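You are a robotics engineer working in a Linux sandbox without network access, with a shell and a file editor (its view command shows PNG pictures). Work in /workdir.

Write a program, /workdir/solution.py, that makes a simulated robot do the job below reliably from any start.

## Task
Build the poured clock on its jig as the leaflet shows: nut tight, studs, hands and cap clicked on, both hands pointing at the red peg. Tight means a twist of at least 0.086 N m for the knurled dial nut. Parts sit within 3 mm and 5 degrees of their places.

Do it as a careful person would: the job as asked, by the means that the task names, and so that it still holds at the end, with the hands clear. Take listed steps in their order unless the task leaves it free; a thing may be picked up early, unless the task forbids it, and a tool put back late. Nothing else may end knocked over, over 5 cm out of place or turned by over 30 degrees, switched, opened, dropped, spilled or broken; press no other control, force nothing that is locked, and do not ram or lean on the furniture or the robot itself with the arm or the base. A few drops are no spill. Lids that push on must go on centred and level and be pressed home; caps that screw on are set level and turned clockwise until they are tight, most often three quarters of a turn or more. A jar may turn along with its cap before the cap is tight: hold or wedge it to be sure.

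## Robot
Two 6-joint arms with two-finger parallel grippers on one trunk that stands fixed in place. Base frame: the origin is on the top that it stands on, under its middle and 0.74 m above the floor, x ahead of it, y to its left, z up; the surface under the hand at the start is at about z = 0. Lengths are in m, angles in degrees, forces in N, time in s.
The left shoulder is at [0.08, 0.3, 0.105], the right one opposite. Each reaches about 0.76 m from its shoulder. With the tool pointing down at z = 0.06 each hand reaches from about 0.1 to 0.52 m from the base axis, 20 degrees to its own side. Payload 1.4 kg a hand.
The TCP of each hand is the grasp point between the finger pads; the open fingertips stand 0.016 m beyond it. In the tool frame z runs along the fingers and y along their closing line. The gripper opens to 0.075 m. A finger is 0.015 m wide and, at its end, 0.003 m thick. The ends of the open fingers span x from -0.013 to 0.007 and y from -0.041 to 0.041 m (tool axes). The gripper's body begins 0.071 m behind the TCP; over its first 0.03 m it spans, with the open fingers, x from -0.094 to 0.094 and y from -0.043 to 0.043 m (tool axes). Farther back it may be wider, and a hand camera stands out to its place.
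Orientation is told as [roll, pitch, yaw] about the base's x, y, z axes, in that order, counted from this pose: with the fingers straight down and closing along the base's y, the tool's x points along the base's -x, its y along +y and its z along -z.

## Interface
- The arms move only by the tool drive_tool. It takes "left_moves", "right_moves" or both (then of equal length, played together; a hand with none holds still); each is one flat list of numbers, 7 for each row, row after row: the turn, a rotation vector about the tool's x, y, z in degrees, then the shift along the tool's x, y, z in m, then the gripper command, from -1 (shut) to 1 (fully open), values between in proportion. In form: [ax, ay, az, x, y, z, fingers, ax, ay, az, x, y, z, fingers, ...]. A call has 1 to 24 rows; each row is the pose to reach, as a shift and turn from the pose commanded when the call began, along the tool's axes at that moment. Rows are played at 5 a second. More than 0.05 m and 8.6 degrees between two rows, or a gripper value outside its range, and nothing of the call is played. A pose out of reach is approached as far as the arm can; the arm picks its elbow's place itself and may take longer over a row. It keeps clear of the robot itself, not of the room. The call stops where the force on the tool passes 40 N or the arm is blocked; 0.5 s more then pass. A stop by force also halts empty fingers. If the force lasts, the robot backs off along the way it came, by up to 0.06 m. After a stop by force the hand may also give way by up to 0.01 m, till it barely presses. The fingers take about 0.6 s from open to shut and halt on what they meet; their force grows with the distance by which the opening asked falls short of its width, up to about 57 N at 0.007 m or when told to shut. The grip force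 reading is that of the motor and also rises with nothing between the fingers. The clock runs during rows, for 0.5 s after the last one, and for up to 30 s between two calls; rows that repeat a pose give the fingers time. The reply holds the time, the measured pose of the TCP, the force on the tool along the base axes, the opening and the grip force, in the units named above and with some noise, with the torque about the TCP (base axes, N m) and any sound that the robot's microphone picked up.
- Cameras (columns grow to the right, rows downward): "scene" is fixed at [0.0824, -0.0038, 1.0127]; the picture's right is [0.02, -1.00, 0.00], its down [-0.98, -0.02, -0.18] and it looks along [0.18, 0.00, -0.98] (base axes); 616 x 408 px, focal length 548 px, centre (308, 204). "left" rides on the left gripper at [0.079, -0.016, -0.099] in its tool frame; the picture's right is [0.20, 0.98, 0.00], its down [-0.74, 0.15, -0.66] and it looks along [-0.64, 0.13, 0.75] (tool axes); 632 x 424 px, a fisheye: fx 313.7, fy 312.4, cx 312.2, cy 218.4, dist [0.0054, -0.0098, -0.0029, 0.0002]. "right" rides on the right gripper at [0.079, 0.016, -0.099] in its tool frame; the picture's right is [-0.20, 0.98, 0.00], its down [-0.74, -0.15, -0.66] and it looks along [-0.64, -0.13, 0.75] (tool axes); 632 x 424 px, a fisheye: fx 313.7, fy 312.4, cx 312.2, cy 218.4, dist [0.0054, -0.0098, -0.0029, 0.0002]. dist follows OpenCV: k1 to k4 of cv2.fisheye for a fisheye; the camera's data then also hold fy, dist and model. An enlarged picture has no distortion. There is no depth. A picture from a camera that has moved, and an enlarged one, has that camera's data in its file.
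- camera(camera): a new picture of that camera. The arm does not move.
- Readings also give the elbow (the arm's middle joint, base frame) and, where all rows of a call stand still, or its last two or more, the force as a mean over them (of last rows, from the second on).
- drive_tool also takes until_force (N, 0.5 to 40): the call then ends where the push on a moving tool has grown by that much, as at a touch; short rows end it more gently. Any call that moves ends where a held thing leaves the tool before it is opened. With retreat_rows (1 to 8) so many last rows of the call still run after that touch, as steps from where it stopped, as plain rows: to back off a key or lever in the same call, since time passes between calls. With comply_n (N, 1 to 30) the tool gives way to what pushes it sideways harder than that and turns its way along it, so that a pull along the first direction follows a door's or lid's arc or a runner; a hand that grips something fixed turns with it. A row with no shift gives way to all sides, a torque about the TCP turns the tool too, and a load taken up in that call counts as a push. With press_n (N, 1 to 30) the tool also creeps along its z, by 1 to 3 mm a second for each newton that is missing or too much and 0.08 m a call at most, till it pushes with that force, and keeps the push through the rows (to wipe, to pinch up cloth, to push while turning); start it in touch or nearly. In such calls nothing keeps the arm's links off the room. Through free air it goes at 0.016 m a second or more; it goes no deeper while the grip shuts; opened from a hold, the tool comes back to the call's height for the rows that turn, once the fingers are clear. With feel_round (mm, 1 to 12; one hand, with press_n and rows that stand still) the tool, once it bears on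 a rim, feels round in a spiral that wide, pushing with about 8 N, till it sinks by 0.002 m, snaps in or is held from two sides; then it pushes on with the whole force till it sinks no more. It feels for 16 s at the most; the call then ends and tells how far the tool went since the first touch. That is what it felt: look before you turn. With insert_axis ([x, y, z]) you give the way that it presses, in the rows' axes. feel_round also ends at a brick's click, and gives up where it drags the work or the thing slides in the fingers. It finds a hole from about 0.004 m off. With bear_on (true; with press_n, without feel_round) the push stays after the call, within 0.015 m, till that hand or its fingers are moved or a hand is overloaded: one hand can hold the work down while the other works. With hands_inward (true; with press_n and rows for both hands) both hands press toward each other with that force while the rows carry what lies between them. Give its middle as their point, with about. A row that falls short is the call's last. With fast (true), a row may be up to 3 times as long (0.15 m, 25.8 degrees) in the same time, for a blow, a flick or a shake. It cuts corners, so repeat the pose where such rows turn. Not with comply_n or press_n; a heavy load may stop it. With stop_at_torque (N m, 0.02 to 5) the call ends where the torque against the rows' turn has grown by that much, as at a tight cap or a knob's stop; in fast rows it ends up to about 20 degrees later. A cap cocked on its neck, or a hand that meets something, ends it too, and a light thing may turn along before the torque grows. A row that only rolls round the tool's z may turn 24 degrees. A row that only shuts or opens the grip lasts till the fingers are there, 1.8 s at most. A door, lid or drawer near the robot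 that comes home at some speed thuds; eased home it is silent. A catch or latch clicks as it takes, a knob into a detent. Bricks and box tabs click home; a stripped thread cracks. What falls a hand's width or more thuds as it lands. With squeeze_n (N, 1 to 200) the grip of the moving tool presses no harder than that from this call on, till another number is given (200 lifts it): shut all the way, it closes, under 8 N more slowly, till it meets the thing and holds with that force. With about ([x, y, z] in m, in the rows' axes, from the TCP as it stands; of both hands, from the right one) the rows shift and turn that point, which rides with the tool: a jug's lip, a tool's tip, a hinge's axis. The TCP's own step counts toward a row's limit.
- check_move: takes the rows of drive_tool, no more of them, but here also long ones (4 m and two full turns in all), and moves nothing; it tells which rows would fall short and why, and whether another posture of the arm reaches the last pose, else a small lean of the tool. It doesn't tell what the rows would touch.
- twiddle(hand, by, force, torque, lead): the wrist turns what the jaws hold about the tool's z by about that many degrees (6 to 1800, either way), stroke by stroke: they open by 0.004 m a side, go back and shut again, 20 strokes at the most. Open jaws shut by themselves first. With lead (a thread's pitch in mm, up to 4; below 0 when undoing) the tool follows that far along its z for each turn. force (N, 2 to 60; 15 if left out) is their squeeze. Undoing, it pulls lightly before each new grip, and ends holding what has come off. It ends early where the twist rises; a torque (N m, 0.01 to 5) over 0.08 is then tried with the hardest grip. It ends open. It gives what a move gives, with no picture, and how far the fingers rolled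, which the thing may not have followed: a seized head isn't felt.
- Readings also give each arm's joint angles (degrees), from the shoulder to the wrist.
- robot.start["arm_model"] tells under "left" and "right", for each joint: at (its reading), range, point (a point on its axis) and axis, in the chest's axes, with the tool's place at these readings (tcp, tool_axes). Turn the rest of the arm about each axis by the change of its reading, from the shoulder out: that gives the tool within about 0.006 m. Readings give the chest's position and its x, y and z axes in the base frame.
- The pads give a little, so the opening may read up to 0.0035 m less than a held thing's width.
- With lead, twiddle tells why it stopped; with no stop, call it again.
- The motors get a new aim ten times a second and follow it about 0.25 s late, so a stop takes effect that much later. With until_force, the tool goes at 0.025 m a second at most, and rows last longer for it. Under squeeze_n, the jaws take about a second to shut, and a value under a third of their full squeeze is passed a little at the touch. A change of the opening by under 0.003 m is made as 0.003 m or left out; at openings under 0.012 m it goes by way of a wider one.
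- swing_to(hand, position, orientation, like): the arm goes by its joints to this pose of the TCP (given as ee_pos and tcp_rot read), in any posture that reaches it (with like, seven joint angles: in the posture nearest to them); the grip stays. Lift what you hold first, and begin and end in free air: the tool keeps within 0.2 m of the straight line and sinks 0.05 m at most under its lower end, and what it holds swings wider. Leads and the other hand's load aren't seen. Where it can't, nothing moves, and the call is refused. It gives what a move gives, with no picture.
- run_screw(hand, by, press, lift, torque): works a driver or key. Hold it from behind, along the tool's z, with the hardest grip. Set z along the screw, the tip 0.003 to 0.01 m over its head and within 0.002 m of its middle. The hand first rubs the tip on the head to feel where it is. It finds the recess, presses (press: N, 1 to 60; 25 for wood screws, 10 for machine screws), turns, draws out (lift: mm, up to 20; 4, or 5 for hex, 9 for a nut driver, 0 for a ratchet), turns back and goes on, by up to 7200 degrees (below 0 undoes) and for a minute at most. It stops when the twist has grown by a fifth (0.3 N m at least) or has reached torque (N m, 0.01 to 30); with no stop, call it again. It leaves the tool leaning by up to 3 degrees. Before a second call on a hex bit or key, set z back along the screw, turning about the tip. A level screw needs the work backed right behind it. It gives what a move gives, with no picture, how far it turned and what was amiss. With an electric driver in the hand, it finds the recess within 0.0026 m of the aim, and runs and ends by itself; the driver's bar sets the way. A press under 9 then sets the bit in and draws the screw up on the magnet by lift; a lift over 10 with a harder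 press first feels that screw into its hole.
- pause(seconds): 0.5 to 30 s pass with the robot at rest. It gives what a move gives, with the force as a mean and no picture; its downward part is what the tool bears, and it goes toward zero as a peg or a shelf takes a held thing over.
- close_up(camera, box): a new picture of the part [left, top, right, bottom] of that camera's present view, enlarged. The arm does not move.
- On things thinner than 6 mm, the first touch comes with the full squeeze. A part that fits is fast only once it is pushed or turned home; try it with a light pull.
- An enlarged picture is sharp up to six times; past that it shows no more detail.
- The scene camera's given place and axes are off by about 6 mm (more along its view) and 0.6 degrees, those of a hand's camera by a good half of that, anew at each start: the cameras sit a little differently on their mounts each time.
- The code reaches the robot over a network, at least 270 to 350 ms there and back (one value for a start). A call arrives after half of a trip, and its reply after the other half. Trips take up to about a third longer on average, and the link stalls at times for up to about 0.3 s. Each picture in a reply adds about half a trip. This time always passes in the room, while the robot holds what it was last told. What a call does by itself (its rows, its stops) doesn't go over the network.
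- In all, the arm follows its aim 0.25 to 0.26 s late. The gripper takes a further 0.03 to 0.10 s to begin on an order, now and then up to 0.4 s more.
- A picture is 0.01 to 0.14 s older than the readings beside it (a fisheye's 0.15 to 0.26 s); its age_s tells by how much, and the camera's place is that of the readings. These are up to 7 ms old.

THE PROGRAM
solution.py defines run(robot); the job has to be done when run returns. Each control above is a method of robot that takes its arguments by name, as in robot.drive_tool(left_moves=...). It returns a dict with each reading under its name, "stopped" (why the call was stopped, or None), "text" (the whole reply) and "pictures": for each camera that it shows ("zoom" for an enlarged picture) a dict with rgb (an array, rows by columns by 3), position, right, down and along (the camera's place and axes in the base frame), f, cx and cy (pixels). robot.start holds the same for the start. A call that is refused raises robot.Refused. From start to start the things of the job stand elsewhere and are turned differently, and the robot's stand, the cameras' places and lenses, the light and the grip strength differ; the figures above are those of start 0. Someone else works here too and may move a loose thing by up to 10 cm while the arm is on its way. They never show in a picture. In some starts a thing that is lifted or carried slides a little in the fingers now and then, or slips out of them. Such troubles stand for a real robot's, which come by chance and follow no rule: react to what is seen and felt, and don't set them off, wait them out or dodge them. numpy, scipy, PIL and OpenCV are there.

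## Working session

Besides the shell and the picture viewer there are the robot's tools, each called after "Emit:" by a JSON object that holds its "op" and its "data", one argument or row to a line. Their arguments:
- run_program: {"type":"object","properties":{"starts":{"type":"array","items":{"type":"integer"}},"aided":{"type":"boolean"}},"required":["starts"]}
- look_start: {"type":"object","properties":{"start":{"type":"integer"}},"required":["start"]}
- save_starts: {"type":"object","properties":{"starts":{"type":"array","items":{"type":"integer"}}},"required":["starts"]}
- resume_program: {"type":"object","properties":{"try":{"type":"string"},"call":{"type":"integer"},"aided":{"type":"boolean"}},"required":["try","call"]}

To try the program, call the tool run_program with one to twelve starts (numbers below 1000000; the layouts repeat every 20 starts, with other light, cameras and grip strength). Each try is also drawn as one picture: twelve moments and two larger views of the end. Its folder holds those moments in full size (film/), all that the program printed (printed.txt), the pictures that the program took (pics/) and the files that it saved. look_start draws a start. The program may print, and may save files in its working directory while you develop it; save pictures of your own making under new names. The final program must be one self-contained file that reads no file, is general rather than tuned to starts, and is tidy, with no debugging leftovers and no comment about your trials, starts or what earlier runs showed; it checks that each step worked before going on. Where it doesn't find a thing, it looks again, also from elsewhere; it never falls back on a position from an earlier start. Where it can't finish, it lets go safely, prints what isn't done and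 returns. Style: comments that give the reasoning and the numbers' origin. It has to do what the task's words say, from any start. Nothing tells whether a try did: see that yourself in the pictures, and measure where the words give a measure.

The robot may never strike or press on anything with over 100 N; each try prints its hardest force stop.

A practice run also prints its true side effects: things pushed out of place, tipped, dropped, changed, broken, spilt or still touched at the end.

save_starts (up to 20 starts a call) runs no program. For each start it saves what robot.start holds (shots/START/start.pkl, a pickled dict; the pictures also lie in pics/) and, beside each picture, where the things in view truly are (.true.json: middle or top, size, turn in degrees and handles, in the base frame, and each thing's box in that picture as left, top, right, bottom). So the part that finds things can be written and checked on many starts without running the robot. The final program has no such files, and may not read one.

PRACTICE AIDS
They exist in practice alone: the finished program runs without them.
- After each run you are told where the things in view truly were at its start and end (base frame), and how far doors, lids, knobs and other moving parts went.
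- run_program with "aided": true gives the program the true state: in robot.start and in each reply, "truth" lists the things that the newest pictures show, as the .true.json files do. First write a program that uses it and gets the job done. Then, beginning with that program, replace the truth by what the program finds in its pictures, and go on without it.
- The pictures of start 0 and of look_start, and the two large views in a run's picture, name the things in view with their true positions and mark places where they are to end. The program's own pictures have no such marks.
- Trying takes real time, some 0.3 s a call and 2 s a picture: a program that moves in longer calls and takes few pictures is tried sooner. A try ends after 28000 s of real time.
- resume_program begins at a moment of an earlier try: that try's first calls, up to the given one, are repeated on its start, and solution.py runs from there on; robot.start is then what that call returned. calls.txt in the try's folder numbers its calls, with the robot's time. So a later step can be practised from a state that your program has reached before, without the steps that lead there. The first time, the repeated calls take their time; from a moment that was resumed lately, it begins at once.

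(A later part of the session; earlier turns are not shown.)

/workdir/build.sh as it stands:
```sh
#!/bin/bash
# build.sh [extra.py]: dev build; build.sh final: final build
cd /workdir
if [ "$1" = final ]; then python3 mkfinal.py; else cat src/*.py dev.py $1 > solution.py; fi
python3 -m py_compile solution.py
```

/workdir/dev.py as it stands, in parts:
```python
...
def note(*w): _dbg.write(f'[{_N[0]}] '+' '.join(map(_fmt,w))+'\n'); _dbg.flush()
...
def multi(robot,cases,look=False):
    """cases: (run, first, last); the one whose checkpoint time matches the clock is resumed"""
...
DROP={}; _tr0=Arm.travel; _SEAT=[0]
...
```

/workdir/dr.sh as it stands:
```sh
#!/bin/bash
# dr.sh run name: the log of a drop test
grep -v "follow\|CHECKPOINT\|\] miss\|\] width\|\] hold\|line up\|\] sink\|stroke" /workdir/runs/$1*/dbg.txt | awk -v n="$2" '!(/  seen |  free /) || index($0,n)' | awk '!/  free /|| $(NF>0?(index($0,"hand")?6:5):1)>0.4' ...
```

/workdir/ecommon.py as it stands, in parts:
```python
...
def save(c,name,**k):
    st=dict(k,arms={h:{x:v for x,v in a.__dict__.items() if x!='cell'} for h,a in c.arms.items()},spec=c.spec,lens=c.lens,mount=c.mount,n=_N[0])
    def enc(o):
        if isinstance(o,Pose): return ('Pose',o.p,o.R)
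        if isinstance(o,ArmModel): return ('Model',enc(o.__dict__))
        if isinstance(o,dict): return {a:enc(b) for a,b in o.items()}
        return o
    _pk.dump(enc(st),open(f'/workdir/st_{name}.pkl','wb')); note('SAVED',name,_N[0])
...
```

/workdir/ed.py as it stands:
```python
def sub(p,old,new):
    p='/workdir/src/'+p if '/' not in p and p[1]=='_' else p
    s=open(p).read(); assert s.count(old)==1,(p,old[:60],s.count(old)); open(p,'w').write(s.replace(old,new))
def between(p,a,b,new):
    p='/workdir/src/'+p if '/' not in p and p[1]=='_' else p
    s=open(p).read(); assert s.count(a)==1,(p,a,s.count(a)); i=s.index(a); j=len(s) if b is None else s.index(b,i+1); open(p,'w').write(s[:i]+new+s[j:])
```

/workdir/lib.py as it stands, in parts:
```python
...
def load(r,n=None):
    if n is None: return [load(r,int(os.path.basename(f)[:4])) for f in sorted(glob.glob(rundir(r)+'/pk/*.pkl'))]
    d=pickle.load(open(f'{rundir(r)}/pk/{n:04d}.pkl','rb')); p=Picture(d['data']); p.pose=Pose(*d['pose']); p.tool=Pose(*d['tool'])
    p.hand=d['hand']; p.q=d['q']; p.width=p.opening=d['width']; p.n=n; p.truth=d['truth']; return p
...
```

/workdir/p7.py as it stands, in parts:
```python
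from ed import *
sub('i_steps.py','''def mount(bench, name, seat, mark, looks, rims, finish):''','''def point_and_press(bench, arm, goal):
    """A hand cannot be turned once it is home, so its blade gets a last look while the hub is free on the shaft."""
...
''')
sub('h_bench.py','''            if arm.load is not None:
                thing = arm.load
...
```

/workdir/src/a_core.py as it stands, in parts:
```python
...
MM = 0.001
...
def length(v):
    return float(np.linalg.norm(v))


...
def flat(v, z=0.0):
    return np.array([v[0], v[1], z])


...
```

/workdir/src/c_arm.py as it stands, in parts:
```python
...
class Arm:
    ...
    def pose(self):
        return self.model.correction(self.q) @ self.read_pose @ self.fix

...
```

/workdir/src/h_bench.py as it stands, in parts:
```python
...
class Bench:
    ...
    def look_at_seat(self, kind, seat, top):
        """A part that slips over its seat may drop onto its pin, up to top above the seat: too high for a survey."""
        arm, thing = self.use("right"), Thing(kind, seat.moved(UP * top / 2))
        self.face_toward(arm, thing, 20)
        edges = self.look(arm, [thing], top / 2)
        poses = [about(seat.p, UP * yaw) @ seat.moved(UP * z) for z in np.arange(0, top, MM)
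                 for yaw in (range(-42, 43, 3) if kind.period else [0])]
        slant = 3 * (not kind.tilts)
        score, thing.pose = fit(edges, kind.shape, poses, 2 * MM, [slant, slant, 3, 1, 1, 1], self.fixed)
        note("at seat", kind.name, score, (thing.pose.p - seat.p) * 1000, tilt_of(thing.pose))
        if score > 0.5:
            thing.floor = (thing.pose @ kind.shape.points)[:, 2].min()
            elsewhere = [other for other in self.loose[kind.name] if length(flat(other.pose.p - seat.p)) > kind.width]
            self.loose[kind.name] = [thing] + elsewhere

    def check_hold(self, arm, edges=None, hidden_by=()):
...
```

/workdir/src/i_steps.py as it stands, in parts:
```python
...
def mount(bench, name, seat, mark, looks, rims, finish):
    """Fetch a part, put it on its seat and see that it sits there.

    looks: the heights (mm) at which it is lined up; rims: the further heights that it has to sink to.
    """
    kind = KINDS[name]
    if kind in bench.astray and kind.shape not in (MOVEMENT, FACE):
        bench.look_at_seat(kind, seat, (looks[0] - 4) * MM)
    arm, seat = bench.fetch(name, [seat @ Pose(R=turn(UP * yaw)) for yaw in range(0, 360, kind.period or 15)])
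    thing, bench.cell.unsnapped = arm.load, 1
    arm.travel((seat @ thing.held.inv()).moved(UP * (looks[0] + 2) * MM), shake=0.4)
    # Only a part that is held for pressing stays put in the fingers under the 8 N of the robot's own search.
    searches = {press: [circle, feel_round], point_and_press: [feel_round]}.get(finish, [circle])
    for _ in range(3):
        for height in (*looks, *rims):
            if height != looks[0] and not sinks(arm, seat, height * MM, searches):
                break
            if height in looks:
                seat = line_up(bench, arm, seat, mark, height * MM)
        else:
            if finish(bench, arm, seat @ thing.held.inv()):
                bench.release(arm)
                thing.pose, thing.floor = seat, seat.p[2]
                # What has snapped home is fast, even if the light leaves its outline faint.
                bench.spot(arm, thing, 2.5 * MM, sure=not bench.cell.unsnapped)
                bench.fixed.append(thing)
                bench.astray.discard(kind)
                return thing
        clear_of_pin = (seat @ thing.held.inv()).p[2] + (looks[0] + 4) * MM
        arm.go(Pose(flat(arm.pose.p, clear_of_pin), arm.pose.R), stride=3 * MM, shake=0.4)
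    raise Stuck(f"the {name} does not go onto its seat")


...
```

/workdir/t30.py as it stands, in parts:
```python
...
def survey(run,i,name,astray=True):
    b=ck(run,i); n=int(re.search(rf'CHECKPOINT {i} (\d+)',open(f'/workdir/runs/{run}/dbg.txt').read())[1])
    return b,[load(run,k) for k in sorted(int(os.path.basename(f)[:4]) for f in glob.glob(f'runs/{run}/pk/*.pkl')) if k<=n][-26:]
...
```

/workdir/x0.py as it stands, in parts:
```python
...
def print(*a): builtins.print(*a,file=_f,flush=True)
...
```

View /workdir/runs/069_start70/film.png

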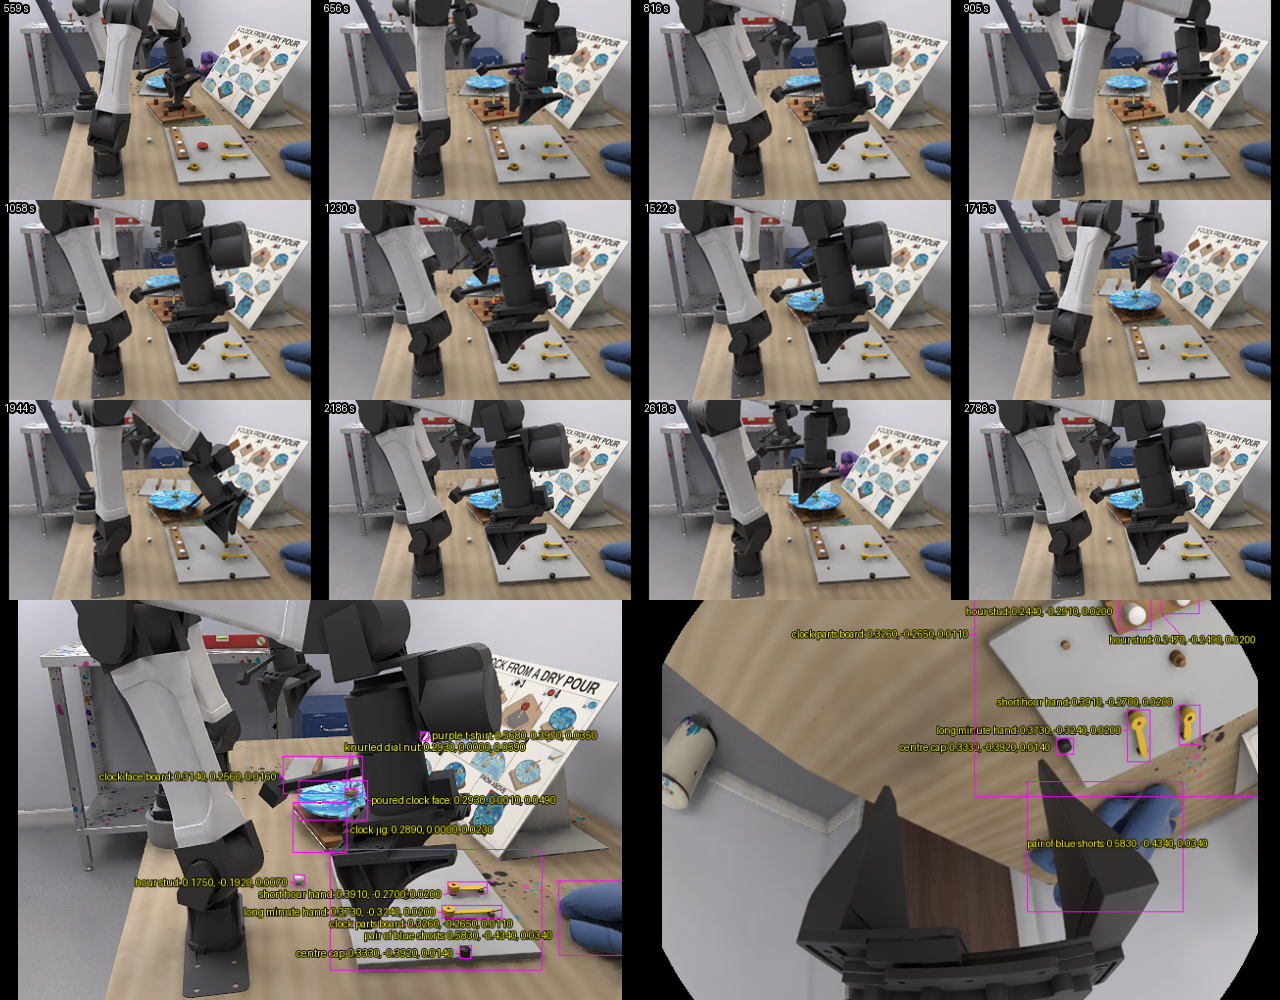

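```bash
cd /workdir && awk -F'[][]' '$2>=566 && $2<=591' runs/069*/dbg.txt | grep -v "free\|seen" | cut -c1-140; awk '$1>=578 && $1<=591' runs/069*/calls.log | grep drive | cut -c1-230
```

```text
[566] at seat nut 0.68 [-1.7  0.   0.8] 0.00
[572] posture nut 0.63 0.76 [286.4   1.1  47.8] 0.00 [ 0.  0. -0.] 184.67
[580] plan nut 0.09 (285,-1,67 y46 l16) 33.60 (287,-1,66 y54 l16)
[583] spot nut 0.70 [287.3   0.3  47.8] 0.00 [ 0.9 -0.9  0. ]
[585] miss [ 0.1 -0.2 -0.4]
[586] width 20.40
[587] spot nut 0.68 [288.1  -0.   47.8] 0.00 [0.4 0.1 0. ]
[589] hold nut 0.63 [-0.2 -0.  -0.2] [-0.   0.3 -0. ]
[591] DROPPED nut 5 0 1
[591] LOST dropped
581 drive_tool {} r rows=3 last=[  0.2   0.2  -0.1 -12.   -0.6 -10.7   0.3] -> p=[283.9  -5.4 102.1] z=[ 20.2  34.3 -41.2] F=[-0.7  1.2 -2.1] T=[ 0.  -0.1 -0. ] w=50.0 gf=0.1 t=1595.4 wall=0.4 stopped=None 
582 drive_tool {} r rows=22 last=[ 6.6 28.  13.  16.   1.8 21.9 -0.1] -> p=[284.4   0.2  80.6] z=[ 10.7  11.5 -55.1] F=[0.4 0.  0.8] T=[0. 0. 0.] w=35.2 gf=0.0 t=1600.7 wall=1.5 stopped=None 
584 drive_tool {} r rows=15 last=[ 0.2 -0.1  0.1  1.  -1.8  2.6 -0.1] -> p=[284.9  -1.5  78. ] z=[ 10.9  11.4 -55.1] F=[2.3 1.7 0.6] T=[-0.  0. -0.] w=35.2 gf=0.1 t=1605.1 wall=1.1 stopped=None 
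585 drive_tool {} r rows=15 last=[ 0.1  0.   0.   3.4 -0.5 11.1 -0.1] -> p=[285.7  -1.6  66.5] z=[ 10.9  11.4 -55.1] F=[-0.6  0.   1.4] T=[0. 0. 0.] w=35.2 gf=0.0 t=1608.9 wall=1.1 stopped=None 
586 drive_tool {'squeeze_n': 30} r rows=7 last=[ 0.  0.  0.  0.  0.  0. -1.] -> p=[286.2  -1.7  66.2] z=[ 11.   11.4 -55.1] F=[-1.8 -1.9 -0.4] T=[ 0.  -0.1 -0. ] w=20.4 gf=30.0 t=1611.8 wall=1.4 stopped=None 
588 drive_tool {} r rows=4 last=[ -0.1  -0.   -0.   -4.6  -0.4 -13.1  -1. ] -> p=[286.4  -1.3  78.8] z=[ 10.9  11.2 -55.1] F=[-2.3 -3.3 -4.5] T=[ 0. -0.  0.] w=20.4 gf=30.1 t=1614.0 wall=1.3 stopped=None 
590 drive_tool {} r rows=22 last=[ -2.3  -0.4  -7.7  -9.5  -3.2 -14.7  -1. ] -> p=[290.4  -1.8  95.1] z=[  9.3  12.8 -55.1] F=[ 0.3  0.8 -1.7] T=[-0.  0.  0.] w=20.4 gf=30.5 t=1620.0 wall=4.5 stopped=None 
591 drive_tool {} r rows=4 last=[ 0.   0.   0.   0.   0.   0.  -0.2] -> p=[290.8  -1.4  96. ] z=[  9.4  13.  -55. ] F=[2.  1.6 1.3] T=[ 0.  0. -0.] w=28.5 gf=0.1 t=1621.9 wall=1.2 stopped=None 
```

```bash
cd /workdir && cat src/c_arm.py
```

```text
# ---------------------------------------------------------------- moving and looking

FULL_OPENING = 0.075
LET_GO = 8 * MM  # how much wider than a part the fingers open to leave it
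CLEAR_LEVEL = 0.086  # the finished clock stands 78 mm high, and nothing near it is taller
TURNING_RADIUS = 0.2  # nearer to the arm's upright axis, a turning hand's camera meets the shoulder
# Outer corners of the open fingers and of the camera (tool frame), as one hand's camera shows the other hand.
GRIPPER = np.array([(x, side * y, z) for side in (1, -1) for x, y, z in [
    (7, 41, 16), (-13, 41, 16), (-96, 62, -54), (92, 30, -96), (104, 30, -111)]]) * MM
SWING = np.array([1, 1, -1, 1, 1, 1.3])  # how the joints share a shake


class Arm:
    """One arm, worked in true poses: the calibration is applied on the way to and from the robot."""

    def __init__(self, cell, hand):
        self.cell, self.hand = cell, hand
        start = cell.robot.start
        chest = Pose(start["chest position"], np.transpose(start["chest axes"]))
        self.model = ArmModel(cell.spec[hand], chest)
        self.side = 1 if hand == "left" else -1
        self.opening = FULL_OPENING  # as last commanded
        self.fix = Pose()  # from the calibrated tool frame to the frame of the fingers as the camera sees them
        self.bias = np.zeros(3)  # what the TCP's reading lacks
        self.lens = start["pictures"][hand]
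        self.mount = self.read_pose.inv() @ Picture(self.lens).given  # its camera in the read tool frame
        self.aim = None  # the read pose last asked for; None where the robot has taken the measured one instead
        self.load = None  # what the fingers hold
        self.mask = self.table = None  # the pixels of its camera that show the room, and the table's tint in them
        self.blocked = []  # poses that the arm has failed to get to
        self.make_up = 0.0  # the part of the last move's miss that the next one makes up

    def reading(self, name):
        return np.array(self.cell.readings[f"{self.hand}_{name}"])

    @property
    def q(self):
        return self.reading("joint angles")[JOINTS]

    @property
    def read_pose(self):
        R = Rotation.from_euler("xyz", self.reading("tcp_rot"), degrees=True).as_matrix()
        return Pose(self.reading("ee_pos") + self.bias, R @ FINGERS_DOWN)

    @property
    def pose(self):
        return self.model.correction(self.q) @ self.read_pose @ self.fix

    @property
    def eye(self):
        """The camera's true pose in the frame of the fingers."""
        return self.fix.inv() @ self.mount @ Pose(self.model.errors[MOUNT_SHIFT], turn(self.model.errors[MOUNT_TURN]))

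    @property
    def width(self):
        return float(self.reading("grip_width"))

    def aim_for(self, pose, q):
        """The read pose and joint readings at which the tool truly has this pose."""
        for _ in range(2):
            aim = self.model.correction(q).inv() @ pose @ self.fix.inv()
            found = self.model.solve(aim, q)
            if found is None:
                return aim, None
            q = found
        return aim, q

    def joints_for(self, pose):
        """Joint readings for a pose in the usual elbow-up posture, limits ignored; None if out of reach."""
        azimuth = bearing(pose.p - self.model.point[0])
        roll = wrap(bearing(np.cross(pose.R[:, 1], UP)) - azimuth)
        return self.aim_for(pose, np.array([-self.side * azimuth, 15, 95, 60, 90, self.side * roll]))[1]

    def slack(self, pose):
        """Degrees from the nearest joint limit at this pose."""
        return self.model.slack(self.joints_for(pose))

    @property
    def fingers(self):
        return float(np.clip(2 * self.opening / FULL_OPENING - 1, -1, 1))

    def drive(self, rows, **options):
        reply = self.cell.call("drive_tool", **{self.hand + "_moves": [float(v) for v in rows]}, **options)
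        if reply["stopped"]:
            self.aim = None
        if self.load is not None and self.width < self.load.kind.width - 5 * MM:
            kind, self.load, self.aim = self.load.kind, None, None
            self.set_fingers(kind.width + LET_GO, 4)  # they may have shut on the shaft, and must not lift that
            raise Lost(f"the {kind.name} is not in the fingers")
        return reply

    def go(self, *targets, opening=None, stride=0.035, touch=False, shake=0.0, **options):
        """Move in straight lines through the targets; the last call's reply is returned.

        touch: the move is meant to end against something.
        shake: degrees by which all joints swing to and fro, dying away over the last 14 rows. This works off
        their friction and play, and cuts the scatter at the fingertips from 1 mm to 0.3 mm.
        """
        if opening is not None:
            self.opening = opening
        poses, last = [], self.pose
        for target in targets:
            poses += line(last, target, stride)
            last = target
        swings = np.zeros(len(poses))
        if shake:
            poses += [last] * (15 - min(len(poses), 9) if touch else 14)
            swings = np.r_[np.zeros(len(poses) - 15), shake * np.linspace(1, 0, 15) * (-1) ** np.arange(15)]
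        for first in range(0, len(poses), 24):
            base = self.read_pose if self.aim is None else self.aim.toward(self.read_pose, self.make_up)
            q, rows = self.q, []
            for pose, swing in list(zip(poses, swings))[first:first + 24]:
                self.aim, found = self.aim_for(pose, q)
                q = q if found is None else found
                step = base.inv() @ self.aim
                if swing:
                    step = step @ self.model.chain(q)[2].inv() @ self.model.chain(q + swing * SWING)[2]
                rows += [*turn_of(step.R), *step.p, self.fingers]
            reply = self.drive(rows, **options)
            # Rows count from the commanded pose. A miss after a shake is a real offset and is made up in the next
            # move; otherwise it is mostly friction, and against a thing it is the push.
            self.make_up = 0.0 if touch else 0.6 if shake else 0.3
            if reply["stopped"] or not touch and length(self.aim.p - self.read_pose.p) > 5 * MM:
                self.aim = None
                break
        return reply

    def outward(self, point):
        """From the arm's upright axis to a point, level."""
        return flat(point - self.model.point[0])

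    def raised(self, pose):
        """The pose over this one at which hand and load clear all things; it leans out if the joints need that."""
        points = GRIPPER if self.load is None else np.vstack([GRIPPER, self.load.held @ self.load.shape.points])
        away = self.outward(pose.p)
        place, options = pose.p + unit(away) * max(TURNING_RADIUS - length(away), 0), []
        for lean in (0, 4, 8, 13, 20, 28, 36):
            R = turn(np.cross(unit(away), UP) * lean) @ pose.R
            options.append(Pose(flat(place, max(pose.p[2], CLEAR_LEVEL - (points @ R[2]).min())), R))
            if self.slack(options[-1]) > 0.5:
                return options[-1]
        return max(options, key=self.slack)

    def aside(self, pose):
        """The shift along the fingers' plane, 30 mm at most, that takes them out from under the mounted face's rim."""
        for face in self.cell.roofs:
            points = pose @ np.vstack([hand_points(0.012), hand_points(0.04)]) - face.middle
            low, way = points[points[:, 2] < 0, :2], unit(np.cross(pose.R[:, 1], UP))
            shifts = np.outer(np.arange(0, 31, 3) * MM, way * np.sign(way @ (pose.p - face.middle)))
            clear = [np.all(np.linalg.norm(low + shift[:2], axis=1) > FACE_RADIUS + 5 * MM) for shift in shifts]
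            return shifts[np.argmax(clear) if any(clear) else -1]
        return np.zeros(3)

    def route(self, target):
        """Poses that lead up, across and down to the target, turning the way round that the wrist allows."""
        out, into = (pose.moved((shift := self.aside(pose)) + UP * length(shift) / 2) for pose in (self.pose, target))
        first, last = self.raised(out), self.raised(into)
        q = self.joints_for(last)
        expected = 0.0 if q is None else self.side * (q - self.q) @ [-1, 0, 0, 0, 0, 1]
        change = last.R @ first.R.T
        twist = expected + wrap(bearing([change[0, 0] + change[1, 1], change[1, 0] - change[0, 1]]) - expected)
        untwisted = Pose(last.p, turn(-twist * UP) @ last.R)
        across = []
        for part in np.linspace(0, 1, int(abs(twist) / 35 + length(last.p - first.p) / 0.15) + 2)[1:-1]:
            between = first.toward(untwisted, part)
            across.append(self.raised(Pose(between.p, turn(part * twist * UP) @ between.R)))
        # Among the parts the hand goes straight up and down, as the raised poses may lie farther out.
        up, down = (pose.moved(UP * max(0.055 - pose.p[2], 0)) for pose in (out, into))
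        return [out, up, first, *across, last, down, into, target]

    def can_reach(self, pose):
        """Ask the robot, which also knows its own body, about the way down to a pose and a place 5 mm inside it."""
        if any(length(flat(pose.p - other.p)) < 0.012 and length(turn_of(pose.R @ other.R.T)) < 12
               for other in self.blocked):
            return False
        *across, over, down, _, _ = self.route(pose)
        descent = [*line(over, down, 0.02), *line(down, pose, 0.025), pose.moved(-5 * MM * unit(self.outward(pose.p)))]
        poses = [*across, over, *descent][-24:]
        q, rows = self.q, []
        for waypoint in poses:
            aim, found = self.aim_for(waypoint, q)
            q, step = q if found is None else found, self.read_pose.inv() @ aim
            rows += [*turn_of(step.R), *step.p, self.fingers]
        text = self.cell.call("check_move", **{self.hand + "_moves": [float(v) for v in rows]})["text"]
        short = re.search(r"fall short: ([^(]*)", text)
        return short is None or max(map(int, re.findall(r"\d+", short.group(1)))) <= len(poses) - len(descent)

    def travel(self, target, opening=None, shake=0.0):
        """Go to the target over the top of all things; the fingers take their new opening once they are up."""
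        for _ in range(3):
            route = self.route(target)
            if opening not in (None, self.opening) and self.pose.p[2] < route[2].p[2] - 0.01:
                self.go(*route[:3])
                route = route[3:]
            if "force" in (self.go(*route, opening=opening, shake=shake)["stopped"] or ""):
                self.blocked.append(target)
                raise Lost(f"something is in the way of the {self.hand} hand")
            if length(target.p - self.pose.p) < 8 * MM:
                return
        self.blocked.append(target)
        raise Stuck(f"the {self.hand} arm does not get to its place")

    def set_fingers(self, opening, rows=3, **options):
        self.opening = opening
        return self.drive(([0.0] * 6 + [self.fingers]) * rows, **options)

    def _placed(self, data):
        picture = Picture(data)
        picture.hand, picture.q, picture.read = self.hand, self.q, self.read_pose
        picture.pose = self.model.camera(picture.q, picture.given)
        picture.tool, picture.opening = picture.pose @ self.eye.inv(), self.width
        return picture

    def picture(self):
        return self._placed(self.cell.call("camera", camera=self.hand)["pictures"][self.hand])

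    def close_up(self, points, margin=0.01):
        """An enlarged picture that shows the points with a margin (m) round them."""
        view, points = Picture(self.lens), np.atleast_2d(points)
        view.pose = self.pose @ self.eye
        pixels = view.project(points)
        pad = margin * view.focal[0] / np.linalg.norm(points - view.pose.p, axis=1).min()
        middle, half = (pixels.min(0) + pixels.max(0)) / 2, max(np.ptp(pixels, axis=0).max() / 2 + pad, 45)
        half = min(half, view.size[1] / 2 - 1)
        middle = np.clip(middle, half, view.size - 1 - half)
        box = [int(v) for v in np.r_[middle - half, middle + half]]
        return self._placed(self.cell.call("close_up", camera=self.hand, box=box)["pictures"]["zoom"])


def line(start, end, stride):
    """Poses from start (left out) to end, in steps that drive_tool accepts."""
    steps = int(np.ceil(max(length(end.p - start.p) / stride, length(turn_of(end.R @ start.R.T)) / 7.0, 1)))
    return [start.toward(end, (i + 1) / steps) for i in range(steps)]


class Cell:
    """The robot with its latest readings."""

    def __init__(self, robot):
        self.robot, self.readings, self.spec = robot, robot.start, robot.start["arm_model"]
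        self.roofs = []  # the face once it is mounted; it overhangs the jig
        self.unsnapped = 0  # how many parts have yet to be heard snapping home
        self.arms = {hand: Arm(self, hand) for hand in HANDS}

    def call(self, name, **arguments):
        try:
            reply = getattr(self.robot, name)(**arguments)
        except self.robot.Refused as refusal:
            for arm in self.arms.values():
                arm.aim = None
            raise Stuck(f"the robot refuses a call ({refusal})") from refusal
        if "left_ee_pos" in reply:
            self.readings = reply
        # A push fit snaps as it goes home, and pops if it comes off again.
        for sound in re.findall("snap|click|pop", " ".join(re.findall("heard:.*", reply["text"]))):
            self.unsnapped = self.unsnapped + 1 if sound == "pop" else max(self.unsnapped - 1, 0)
        return reply
```

```bash
cd /workdir && cat > /tmp/e.py <<'EOF'
from ed import *
sub('h_bench.py','''        """A part that slips over its seat may drop onto its pin, up to top above the seat: too high for a survey."""
''','''        """A part that slips over its seat may drop onto its pin, up to top above the seat: too high for a survey.

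        Returns the part if it is seen there.
        """
''')
sub('h_bench.py','''        if score > 0.5:
            thing.floor = (thing.pose @ kind.shape.points)[:, 2].min()
            elsewhere = [other for other in self.loose[kind.name] if length(flat(other.pose.p - seat.p)) > kind.width]
            self.loose[kind.name] = [thing] + elsewhere
''','''        if score < 0.5:
            return None
        thing.floor = (thing.pose @ kind.shape.points)[:, 2].min()
        elsewhere = [other for other in self.loose[kind.name] if length(flat(other.pose.p - seat.p)) > kind.width]
        self.loose[kind.name] = [thing] + elsewhere
        return thing

    def count_as_mounted(self, thing):
        self.fixed.append(thing)
        self.astray.discard(thing.kind)
        return thing
''')
sub('i_steps.py','''        bench.look_at_seat(kind, seat, (looks[0] - 4) * MM)
''','''        thing = bench.look_at_seat(kind, seat, (looks[0] - 4) * MM)
        # What has fallen right into place stays: a nut has caught the thread there and would lift the whole clock.
        if thing and finish is lay and thing.pose.p[2] < seat.p[2] + 2.5 * MM:
            return bench.count_as_mounted(thing)
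''')
sub('i_steps.py','''                bench.fixed.append(thing)
                bench.astray.discard(kind)
                return thing
''','''                return bench.count_as_mounted(thing)
''')
EOF
PYTHONPATH=. python3 /tmp/e.py; grep -n "^SEEN\|^CHANCE\|SEEN, CHANCE\|CHANCE, SEEN" src/*.py
cat > x.py <<'EOF'
def run(robot):
    DROP.update({'nut':[(5,0,1),(0,-30,1),(0,-8,0),(0,0,1)]})
    try: multi(robot,[('045_start70',3,6)])
    except Trouble as t: note('TROUBLE',t)
EOF
./build.sh x.py
```

```text
src/d_fit.py:194:CHANCE = 0.2  # the score that an outline can get where there is no such thing
src/d_fit.py:195:SEEN = 0.3  # the score from which a thing counts as seen
```

Emit:
{"op": "resume_program", "data": {
  "try": "045_start70",
  "call": 247,
  "aided": true
}}

```text
start 70: the program ran to its end; ended at 2580 s after 629 calls; force stops 0; side effects: none; picture: runs/070_start70/film.png
truly, at the start (base frame, m): clock jig middle [0.289, 0.0, 0.023], turned -171.0 degrees; clock movement middle [0.342, -0.167, 0.036], turned -76.0 degrees; rubber washer middle [0.306, -0.264, 0.018], turned -94.0 degrees; poured clock face middle [0.314, 0.256, 0.034], turned -107.0 degrees; knurled dial nut middle [0.26, -0.346, 0.013], turned -130.0 degrees; hour stud middle [0.253, -0.165, 0.02], turned -94.0 degrees; hour stud middle [0.175, -0.192, 0.007], turned 97.0 degrees; hour stud middle [0.247, -0.249, 0.02], turned -94.0 degrees; hour stud middle [0.244, -0.291, 0.02], turned -94.0 degrees; short hour hand middle [0.391, -0.27, 0.02], turned -94.0 degrees; long minute hand middle [0.373, -0.324, 0.02], turned -94.0 degrees; centre cap middle [0.333, -0.392, 0.014], turned 82.0 degrees; clock face board middle [0.314, 0.256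, 0.016], turned -107.0 degrees; clock parts board middle [0.326, -0.265, 0.011], turned -94.0 degrees; purple t-shirt middle [0.568, 0.397, 0.035], its own corners (two of the hem, then the upper outer ends) [[0.649, 0.392, 0.002], [0.573, 0.374, 0.001], [0.552, 0.495, 0.001], [0.629, 0.324, 0.003]], the middle of its top edge [0.476, 0.45, 0.002], 17% lying open; pair of blue shorts middle [0.583, -0.434, 0.034], its own corners (two of the hem, then the upper outer ends) [[0.629, -0.444, 0.001], [0.62, -0.315, 0.001], [0.516, -0.316, 0.006], [0.49, -0.464, 0.002]], the middle of its top edge [0.563, -0.358, 0.001], 18% lying open
truly, at the end (base frame, m): clock jig middle [0.289, 0.0, 0.023], turned -171.0 degrees; clock movement middle [0.29, 0.001, 0.045], turned -81.0 degrees; poured clock face middle [0.29, 0.002, 0.041], turned -172.0 degrees; knurled dial nut middle [0.289, 0.0, 0.047], turned -22.0 degrees; hour stud middle [0.253, -0.165, 0.02], turned -94.0 degrees; hour stud middle [0.175, -0.192, 0.007], turned 97.0 degrees; hour stud middle [0.247, -0.249, 0.02], turned -94.0 degrees; hour stud middle [0.244, -0.291, 0.02], turned -94.0 degrees; short hour hand middle [0.391, -0.27, 0.02], turned -94.0 degrees; long minute hand middle [0.373, -0.324, 0.02], turned -94.0 degrees; centre cap middle [0.333, -0.392, 0.014], turned 82.0 degrees; clock parts board middle [0.326, -0.265, 0.011], turned -94.0 degrees; clock face board middle [0.314, 0.256, 0.016], turned -107.0 degrees; clock leaflet middle [0.573, 0.038, 0.133], turned -88.0 degrees; pair of blue shorts middle [0.583, -0.434, 0.034], its own corners (two of the hem, then the upper outer ends) [[0.629, -0.444, 0.001], [0.62, -0.315, 0.001], [0.516, -0.316, 0.006], [0.49, -0.464, 0.002]],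 the middle of its top edge [0.563, -0.358, 0.001], 18% lying open
```

```bash
cd /workdir && W=130 ./dr.sh 070 XX | grep -v "  free\|\] plan.*[0-9])$\|LOST dropped\|TRUTH long" | awk '!/\] spot/ || $4<0.5' | head -70
```

```text
[247] ===== start_nut 3
[255] posture nut 0.75 0.82 [ 260.5 -346.     9. ] 0.00 [ 1.  -0.5  0. ] 201.41
[276] DROPPED nut 5 0 1
[355] TRUTH knurled dial nut [0.31, 0.001, 0.047] -115.00 tilt 180
[358] at seat nut 0.21 [ 0.1 -0.7  2.6] 0.00
[364] posture nut 0.70 0.80 [310.3   1.2  43. ] 0.00 [ 1.3 -0.2  0. ] 186.27
[384] DROPPED nut 0 -30 1
[463] TRUTH knurled dial nut [0.276, -0.031, 0.047] -92.00 tilt 180
[466] at seat nut 0.17 [-0.  -0.9  3. ] 0.00
[472] posture nut 0.73 0.79 [276.4 -32.   43. ] 0.00 [-0.2 -0.1  0. ] 201.02
[491] DROPPED nut 0 -8 0
[570] TRUTH knurled dial nut [0.27, -0.039, 0.047] -83.00 tilt 180
[573] at seat nut 0.18 [-0.1 -0.8  3.2] 0.00
[579] posture nut 0.75 0.80 [270.4 -39.   43. ] 0.00 [ 0.7 -0.2  0. ] 205.73
[598] DROPPED nut 0 0 1
[677] TRUTH knurled dial nut [0.29, 0.001, 0.047] -80.00 tilt 180
[680] at seat nut 0.26 [-0.5 -0.6  5.1] 0.00
[686] posture nut 0.69 0.70 [288.4   1.3  43. ] 0.00 [-0.8  1.1  0. ] 159.13
[712] laid [ 0.2  0.3 -0.1] [-2.5 -2.5 -1.5]
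[716] spot nut 0.44 [287.3  -1.3  47. ] 0.00 [-1.  -2.4 -0. ]
[716] ===== tighten_nut 4
[721] nut 0.79 0.65 [289.2  -0.   18.9] [-0.   0.  25.7]
[876] FAILED ion.py", line 2144, in tighten_nut
    raise Trouble("the nut does not get tight")
<run_path>.Trouble: the nut does not get tight

[876] TROUBLE the nut does not get tight
```

```bash
cd /workdir && awk -F'[][]' '$2>=705' runs/070*/dbg.txt | grep -v "free\|seen" | cut -c1-100 | awk 'NR<14 || NR%6==0' | head -24; grep -n "NUT\b" src/e_parts.py; grep -n '"nut"' src/e_parts.py; ls runs/070*/pics | awk 'NR<6'; python3 - <<'EOF'
import pickle,numpy as np
from PIL import Image
import glob
ims=[]
for n in (251,255,360,364,680,686):
    fs=[f for f in sorted(glob.glob('/workdir/runs/070_start70/pk/*.pkl')) if int(f[-8:-4])<=n][-1]
    d=pickle.load(open(fs,'rb')); im=Image.fromarray(d['data']['rgb']).resize((400,400)); ims.append(im)
W=Image.new('RGB',(1200,800))
for i,im in enumerate(ims): W.paste(im,(i%3*400,i//3*400))
W.save('/workdir/v/a.png')
EOF
```

```text
[706] hold nut 0.76 [ 0. -0. -0.] [-0.1 -0.  -0. ]
[706] line up 0.82 [288.4   1.1  47. ] [ -1.1  -0.3 -29.2] [-0.1  0.  -0.2]
[708] sink 8.00 [-0.8 -0.3  1.7] [-1.3 -2.   0.2]
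[709] hold nut 0.74 [-0. -0. -0.] [ 0.   0.1 -0. ]
[709] line up 0.63 [288.3   1.2  47. ] [ 0.6  0.3 -9.7] [ 0.2 -0.2 -0.1]
[711] sink 0.50 [-0.5 -0.2  0.4] [0.3 1.5 0. ]
[712] laid [ 0.2  0.3 -0.1] [-2.5 -2.5 -1.5]
[716] spot nut 0.44 [287.3  -1.3  47. ] 0.00 [-1.  -2.4 -0. ]
[716] CHECKPOINT 4 716
[716] ===== tighten_nut 4
[718] strokes left 0 52.35 -157.65
[721] nut 0.79 0.65 [289.2  -0.   18.9] [-0.   0.  25.7]
[725] stroke 209.71 0.12 False 20.40
[760] stroke 210.12 0.12 False 20.40
[802] stroke 209.92 0.12 False 20.40
[844] stroke 209.82 0.12 False 20.40
[876] TROUBLE the nut does not get tight
38:NUT = Shape([drum(10.8, 0, 8)], rings=[(0, 0, 4.35, 8)], spacing=0.7)
291_zoom.json
291_zoom.png
296_zoom.json
296_zoom.png
300_zoom.jsonTraceback (most recent call last):
  File "<stdin>", line 6, in <module>
IndexError: list index out of range
```

View /workdir/v/a.png

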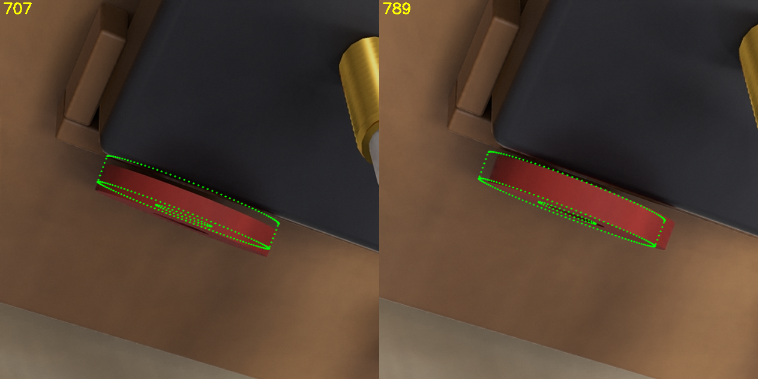

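```bash
cd /workdir && ls runs/070*/pk | grep pkl | head -5; python3 - <<'EOF'
import pickle,numpy as np
from PIL import Image
import glob
ims=[]
for n in (252,255,361,364,686,721):
    fs=[f for f in sorted(glob.glob('/workdir/runs/070_start70/pk/*.pkl')) if int(f[-8:-4])>=n][0]; print(fs[-8:])
    d=pickle.load(open(fs,'rb')); im=Image.fromarray(d['data']['rgb']).resize((400,400)); ims.append(im)
W=Image.new('RGB',(1200,800))
for i,im in enumerate(ims): W.paste(im,(i%3*400,i//3*400))
W.save('/workdir/v/a.png')
EOF
sed -n 20,56p src/e_parts.py
```

```text
0252.pkl
0255.pkl
0267.pkl
0271.pkl
0273.pkl
0252.pkl
0255.pkl
0361.pkl
0364.pkl
0686.pkl
0721.pkl
STUD_HOLES = [(60.2, 0), (0, 60.2), (-60.2, 0), (0, -60.2)]
PEG_RADIUS = 79.3
FACE = Shape([drum(89.9, 0, 5)], rings=[(x, y, radius, 5) for x, y in [(0, 0), (PEG_RADIUS, 0)] + STUD_HOLES
                                      for radius in (4.3, 7.4)])
FACE_RADIUS = FACE.bounds[1, 0]
HOLE = Shape(rings=[(0, 0, 4.3, 0), (0, 0, 7.4, 0)], spacing=0.5)
# From the bottom up: the threaded bush, the hour pipe, the minute arbor and the cap's pin, each with a chamfer.
SHAFT_PROFILE = [(4, 16), (4, 33.2), (3.3, 34), (2.75, 34), (2.75, 40.6), (2, 41.7), (1.8, 41.7), (1.8, 48.6),
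                 (1.25, 49.5), (1, 49.5), (1, 53.7), (0.45, 54.5)]
MOVEMENT = Shape([(0, 0, SHAFT_PROFILE)], cushion=(28, 16, 2.5), spacing=0.8)
SHAFT = Shape([(0, 0, SHAFT_PROFILE)], spacing=0.4)
JIG = Shape([drum(7.8, 18, 38, x, y) for x in (50, -50) for y in (50, -50)]
            + [(PEG_RADIUS, 0, [(3, 18), (3, 42), (1.5, 46)])],
            [(oblong(-89.8, 89.8, -74.6, 74.6), 0, 18)]
            + [(oblong(-33, 33, *sorted((29 * s, 33 * s))), 18, 26) for s in (1, -1)]
            + [(oblong(*sorted((29 * t, 33 * t)), *sorted((14 * s, 29 * s))), 18, 26) for s in (1, -1) for t in (1, -1)],
            spacing=2)
WASHER = Shape([drum(14, 0, 4)], rings=[(0, 0, 4.55, 4)], spacing=0.7)
NUT = Shape([drum(10.8, 0, 8)], rings=[(0, 0, 4.35, 8)], spacing=0.7)
CAP = Shape([(0, 0, [(6.1, 0), (6.1, 7.8), (5, 9.1), (3, 10)])], spacing=0.5)
# The crease under the cap's dome and its bore tell which end is up, but are too dark to be seen between the fingers.
BORE = Shape(rings=[(0, 0, 1.2, 0)], spacing=0.4)
CAP_ENDS = Shape([(0, 0, [(6.05, 0), (6.05, 7.9), (4.6, 9.1), (1.5, 10)])], rings=[(0, 0, 1.2, 0)], spacing=0.5)
STUD = Shape([(0, 0, [(3, -4.6), (4, -3.3), (4, 0), (7, 0), (7, 7.7), (5.4, 9), (1.6, 9.9)])], spacing=0.5)
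HOUR, MINUTE = (Shape([drum(7.5, 0, 7.6)], [([(6.5, -3), (waist, -half), (tip, 0), (waist, half), (6.5, 3)], 0, 2)],
                      [(0, 0, bore, 7.6)], spacing=0.7)
                for waist, half, tip, bore in [(32.2, 5.5, 45.8, 2.95), (47.6, 4, 67.6, 2.05)])
# The parts board: its rack for the studs, and the rests and pins of the washer, the two hands and the nut.
RACK_HOLES = [(-80, y) for y in (95, 53, 11, -31)]
BOARD = Shape([drum(10, 9, 16, -20, 0), drum(3, 16, 21, -20, 0), drum(2.8, 9, 15, -75, -85)]
              + [drum(5.8, 9, 16, x, y) for x, y in [(46, 0), (78, 0), (21, -54), (68, -54)]]
              + [drum(1.5, 16, 21, x, y) for x, y in [(46, 0), (21, -54)]],
              [(oblong(-104.8, 104.8, -129.8, 129.8), 0, 9), (oblong(-94, -66, -46, 110), 9, 17.5)],
              [(x, y, 5, 17.5) for x, y in RACK_HOLES], spacing=2.5)
# Kept clear: the plate that each arm stands on, and the leaflet and the clothes past the board's far edge.
FOOT = Shape(blocks=[(oblong(-42, 42, -108, 108), 0, 35)], spacing=50)
BEYOND = Shape(blocks=[(oblong(25, 900, -900, 900), 0, 75)], spacing=500)
```

View /workdir/v/a.png

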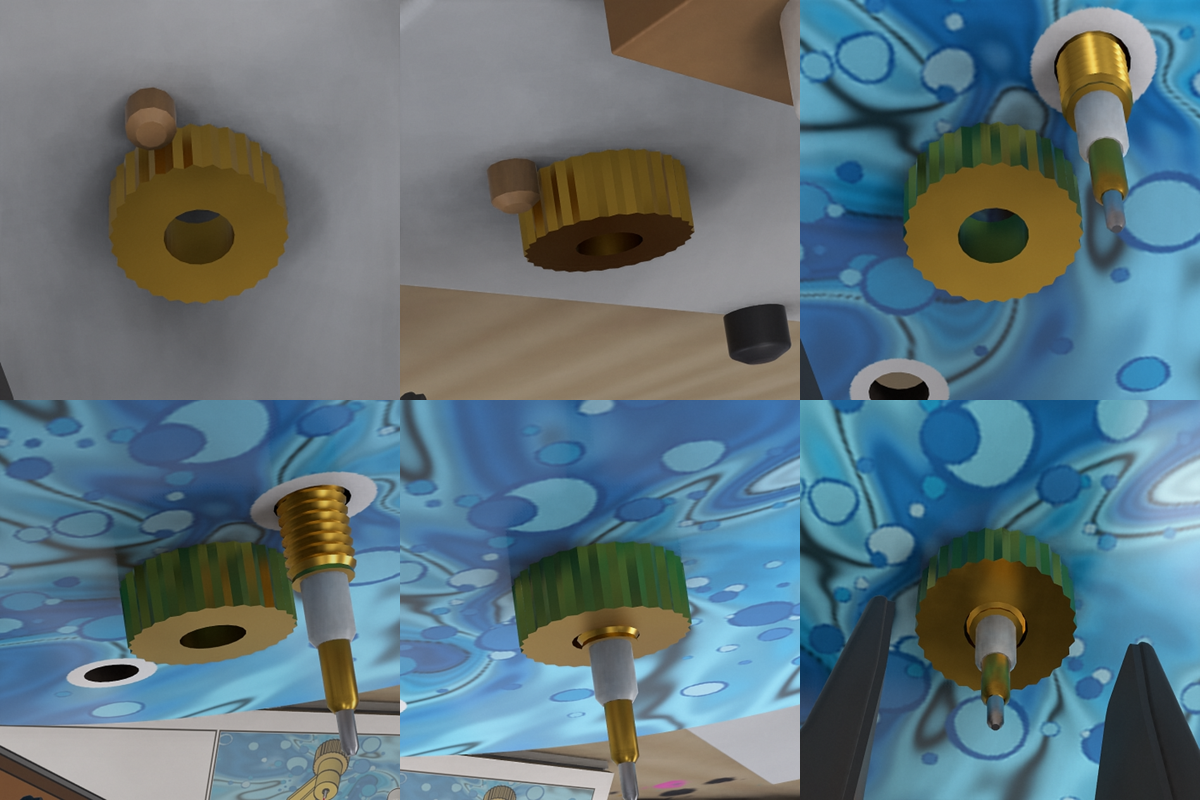

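```bash
cd /workdir && awk '/def face_toward/,/def examine/' src/h_bench.py | tail -n +13; sed -n 1,75p src/g_find.py; grep -n "def postures" -A32 src/g_find.py; grep -n "def quarter_of\|def tilt_of" -A4 src/*.py
```

```text
        view = next((pose for _, pose in cheapest(views) if arm.can_reach(pose)), None)
        if view is None:
            raise Lost(f"the {thing.kind.name} is out of reach")
        arm.travel(view, FULL_OPENING if thing.kind.width > 0.025 else 0.05)

    def posture(self, arm, thing):
        """Find how a part rests that can tumble. A view from above places it; a flat one shows which end is up."""
        views = []
        for lean in (8, 44):
            self.face_toward(arm, thing, lean)
            views.append(self.look(arm, [thing], 10 * MM))
        # The two scores of a true fit mostly add up to 1.3 or more; chance on the face's swirls stays under 1.
        posture = Posture(thing, views, self.hiding(thing))
        evidence, *scores, pose = posture.on_floor(self.fixed)
        note("posture", thing.kind.name, *scores, pose.p * 1000, tilt_of(pose), (pose.p - thing.pose.p) * 1000, evidence)
        if sum(scores) < 1.3:
            free = posture.anyhow()
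            note("NOTE free posture", *free[1:3], free[3].p * 1000, tilt_of(free[3]), free[0])
            # The white ring round an empty hole of the face passes for a stud that is sunk into it.
            if free[0] > 1.25 * evidence and gaps(free[3] @ WAIST, self.fixed) > MM:
                _, *scores, pose = free
                lowest = (pose @ thing.shape.points)[:, 2].min()
                thing.floor = min(floors_at(thing.kind, pose.p, self.fixed), key=lambda z: abs(z - lowest))
        if min(scores) < CHANCE or sum(scores) < 1:
            raise Lost(f"the {thing.kind.name} is not where it was seen")
        thing.pose = pose

    def examine(self, arm, thing):


# ---------------------------------------------------------------- finding things

# Colours as log brightness, log red/green and log green/blue, counted from the table's own colour, which takes
# out the light and the camera's cast. Each entry: the mean as measured in pictures, and a generous spread.
TINT = np.array([[1 / 3, 1 / 3, 1 / 3], [1, -1, 0], [0, 1, -1]], np.float32)
WOOD = (-0.28, 0.19, 0.17), (0.35, 0.08, 0.09)
GREY = (0.15, -0.10, -0.18), (0.35, 0.06, 0.08)
WHITE = (0.65, -0.10, -0.16), (0.35, 0.07, 0.10)
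BLACK = (-1.05, -0.09, -0.21), (0.40, 0.08, 0.12)
RED = (-0.50, 0.86, -0.06), (0.50, 0.30, 0.20)
BLUE = (-0.05, -0.70, -0.40), (0.45, 0.35, 0.20)
YELLOW = (-0.02, 0.08, 0.86), (0.30, 0.12, 0.25)
BRASS = (-0.55, 0.13, 0.70), (0.45, 0.12, 0.28)


class Kind:
    """A kind of thing: how it looks, how it can rest and how it is held (mm, degrees, N).

    cut: the height in its own frame whose section shows best from above; level: about where that lies over the table.
    hold: its width between the pads, the fingertips' height over its underside, and the squeeze.
    period: the turn after which it looks the same (0: it is round).
    mark: a colour and points that have it, where the outline leaves open which way it faces.
    rest: the height at which it always lies; tilts: the angles at which it can also come to rest;
    falls: those at which a fall can leave it, such as the movement's on an edge and its shaft's tip.
    """

    def __init__(self, name, shape, colour, cut, level, hold=(0, 0, 0), period=0, mark=None, rest=None,
                 tilts=(), falls=(), count=1):
        self.name, self.shape, self.colour, self.cut, self.level = name, shape, colour, cut * MM, level * MM
        self.width, self.tips, self.squeeze = hold[0] * MM, hold[1] * MM, hold[2]
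        self.period, self.mark, self.rest, self.tilts, self.falls, self.count = period, mark, rest, tilts, falls, count
        self.middle = UP * shape.bounds[:, 2].mean()

    def resting(self, place, R):
        """The pose with these axes in which it rests on place, its middle straight above."""
        return Pose(place - flat(R @ self.middle, (self.shape.points @ R[2]).min()), R)


PEG_MARK = RED, [(PEG_RADIUS, 0, z) for z in range(26, 44, 3)]
RACK_MARK = WOOD, [(x, y, 17.5) for x in (-90, -70) for y in range(-40, 110, 10)]
RING_MARK = RED, [np.array([PEG_RADIUS, 0, 5]) + 5.8 * heading(angle) for angle in range(0, 360, 45)]
# The washer is rubber and is squeezed lightly; what gets pressed home is held hard, so that it does not slide.
KINDS = {kind.name: kind for kind in [
    Kind("jig", JIG, WOOD, 17, 18, period=360, mark=PEG_MARK, rest=0),
    Kind("board", BOARD, GREY, 8, 12, period=360, mark=RACK_MARK, rest=0),
    Kind("face", FACE, BLUE, 4, 36, (25.5, 2.2, 35), period=360, mark=RING_MARK, rest=31),
    Kind("movement", MOVEMENT, BLACK, 13, 18, (56, 4, 30), period=90, falls=[90, 120]),
    Kind("washer", WASHER, RED, 3, 18, (28, 0.4, 10), falls=[50, 80]),
    Kind("minute hand", MINUTE, YELLOW, 1, 18, (15, 2.5, 45), period=360),
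    Kind("hour hand", HOUR, YELLOW, 1, 18, (15, 2.5, 45), period=360),
    Kind("nut", NUT, BRASS, 7, 12, (21.6, 2, 30), tilts=[90]),
    Kind("stud", STUD, WHITE, 4, 18, (14, 2, 45), tilts=[48, 90, 180], count=4),
    Kind("cap", CAP, BLACK, 5, 12, (12.2, 2, 45), tilts=[90, 180])]}
DIAL = Kind("face", FACE, BLUE, 4, 43, period=360, mark=RING_MARK, rest=38)  # the face as it lies on the jig


class Thing:
    """A thing and where it is."""

    def __init__(self, kind, pose, floor=0.0, shape=None):
        self.kind, self.shape, self.pose = kind, shape or kind.shape, pose
        self.floor = floor  # the height of what it rests on
        self.held = None  # its pose in the tool frame while it is held

    @property
    def middle(self):
        return self.pose @ self.kind.middle


def tilt_of(pose):
    return float(np.degrees(np.arccos(np.clip(pose.R[2, 2], -1, 1))))


src/g_find.py:72:def tilt_of(pose):
src/g_find.py-73-    return float(np.degrees(np.arccos(np.clip(pose.R[2, 2], -1, 1))))
src/g_find.py-74-
src/g_find.py-75-
src/g_find.py:76:def quarter_of(pose):
src/g_find.py-77-    """The tilt in whole quarter turns; up to 55 degrees the hand can lean far enough to take a thing as upright."""
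src/g_find.py-78-    return 0 if tilt_of(pose) < 55 else 90 if tilt_of(pose) < 135 else 180
src/g_find.py-79-
src/g_find.py-80-
```

```bash
cd /workdir && awk '/^class Posture/,0' src/g_find.py
```

```text
class Posture:
    """Fits a part that can tumble to a steep and a flat close-up. A verdict is (evidence, both scores, pose)."""

    def __init__(self, thing, views, hidden_by):
        self.kind, self.views, self.hidden_by = thing.kind, views, hidden_by
        self.shape = CAP_ENDS if thing.shape is CAP else thing.shape
        self.place = flat(thing.middle, thing.floor)

    def tipped(self, tilt):
        yaws = range(0, 360 if tilt % 180 else 1, 15)
        return [self.kind.resting(self.place, turn(UP * yaw) @ turn([0, tilt, 0])) for yaw in yaws]

    def verdict(self, poses, free=False):
        """free: the tilt is fitted too, and the flat view tells how far along the steep one's line of sight it lies."""
        steep, low = self.views
        spread = [8 * free, 8 * free, 10, 3, 3, 0]
        score, pose = fit(steep, self.shape, poses, 10 * MM, spread, self.hidden_by)
        sight = unit(pose.p - steep.picture.pose.p)
        along = [pose.moved(sight * way * MM) for way in (range(-12, 13, 3) if free else [0])]
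        low_score, other = fit(low, self.shape, along, (2.5 if free else 4) * MM, spread[:5] + [1.5], self.hidden_by)
        evidence = (explained(steep, self.shape, score, pose, self.hidden_by)
                    + explained(low, self.shape, low_score, other, self.hidden_by))
        for edges, fitted in ((steep, pose), (low, other)):
            # The cap's outline is nearly the same either way up, so a bore that should be in sight counts for much.
            if self.shape is CAP_ENDS and unit(fitted.p - edges.picture.pose.p) @ fitted.R[:, 2] > 0.35:
                bore_score, _ = refine([edges], BORE, fitted, [0, 0, 0, 0.2, 0.2, 0.2], reaches=FAR_REACHES[-3:])
                evidence += 200 * (bore_score - SEEN)
        if free:
            ways = np.linalg.lstsq(np.c_[sight, unit(low.picture.pose.p - other.p)], other.p - pose.p, rcond=None)[0]
            pose = pose.moved(sight * ways[0])
        return evidence, score, low_score, pose

    def on_floor(self, things):
        """The best verdict among the ways in which it rests on a level floor."""
        choices = [[pose] for pose in upright_poses(self.kind, self.place, np.eye(3), things)]
        for poses in map(self.tipped, self.kind.tilts):
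            choices += [poses[i:i + 4] for i in range(0, len(poses), 4)]
        return max(map(self.verdict, choices), key=lambda verdict: verdict[0])

    def anyhow(self):
        """The best verdict at any tilt and height, as it may lean on something or be caught in a hole."""
        poses = [pose for tilt in range(0, 181, 15) for pose in self.tipped(tilt)]
        likely = []
        for edges in self.views:
            fits = [refine([edges], self.shape, pose, [10, 10, 10, 3, 3, 0], self.hidden_by, FAR_REACHES[3:])
                    for pose in search(edges, self.shape, poses, 13 * MM, self.hidden_by)[:40]]
            fits.sort(key=lambda entry: -explained(edges, self.shape, *entry, self.hidden_by))
            likely += [self.kind.resting(self.place, pose.R) for _, pose in fits[:5]]
        return max((self.verdict([pose], free=True) for pose in likely + poses[:1]), key=lambda verdict: verdict[0])
```

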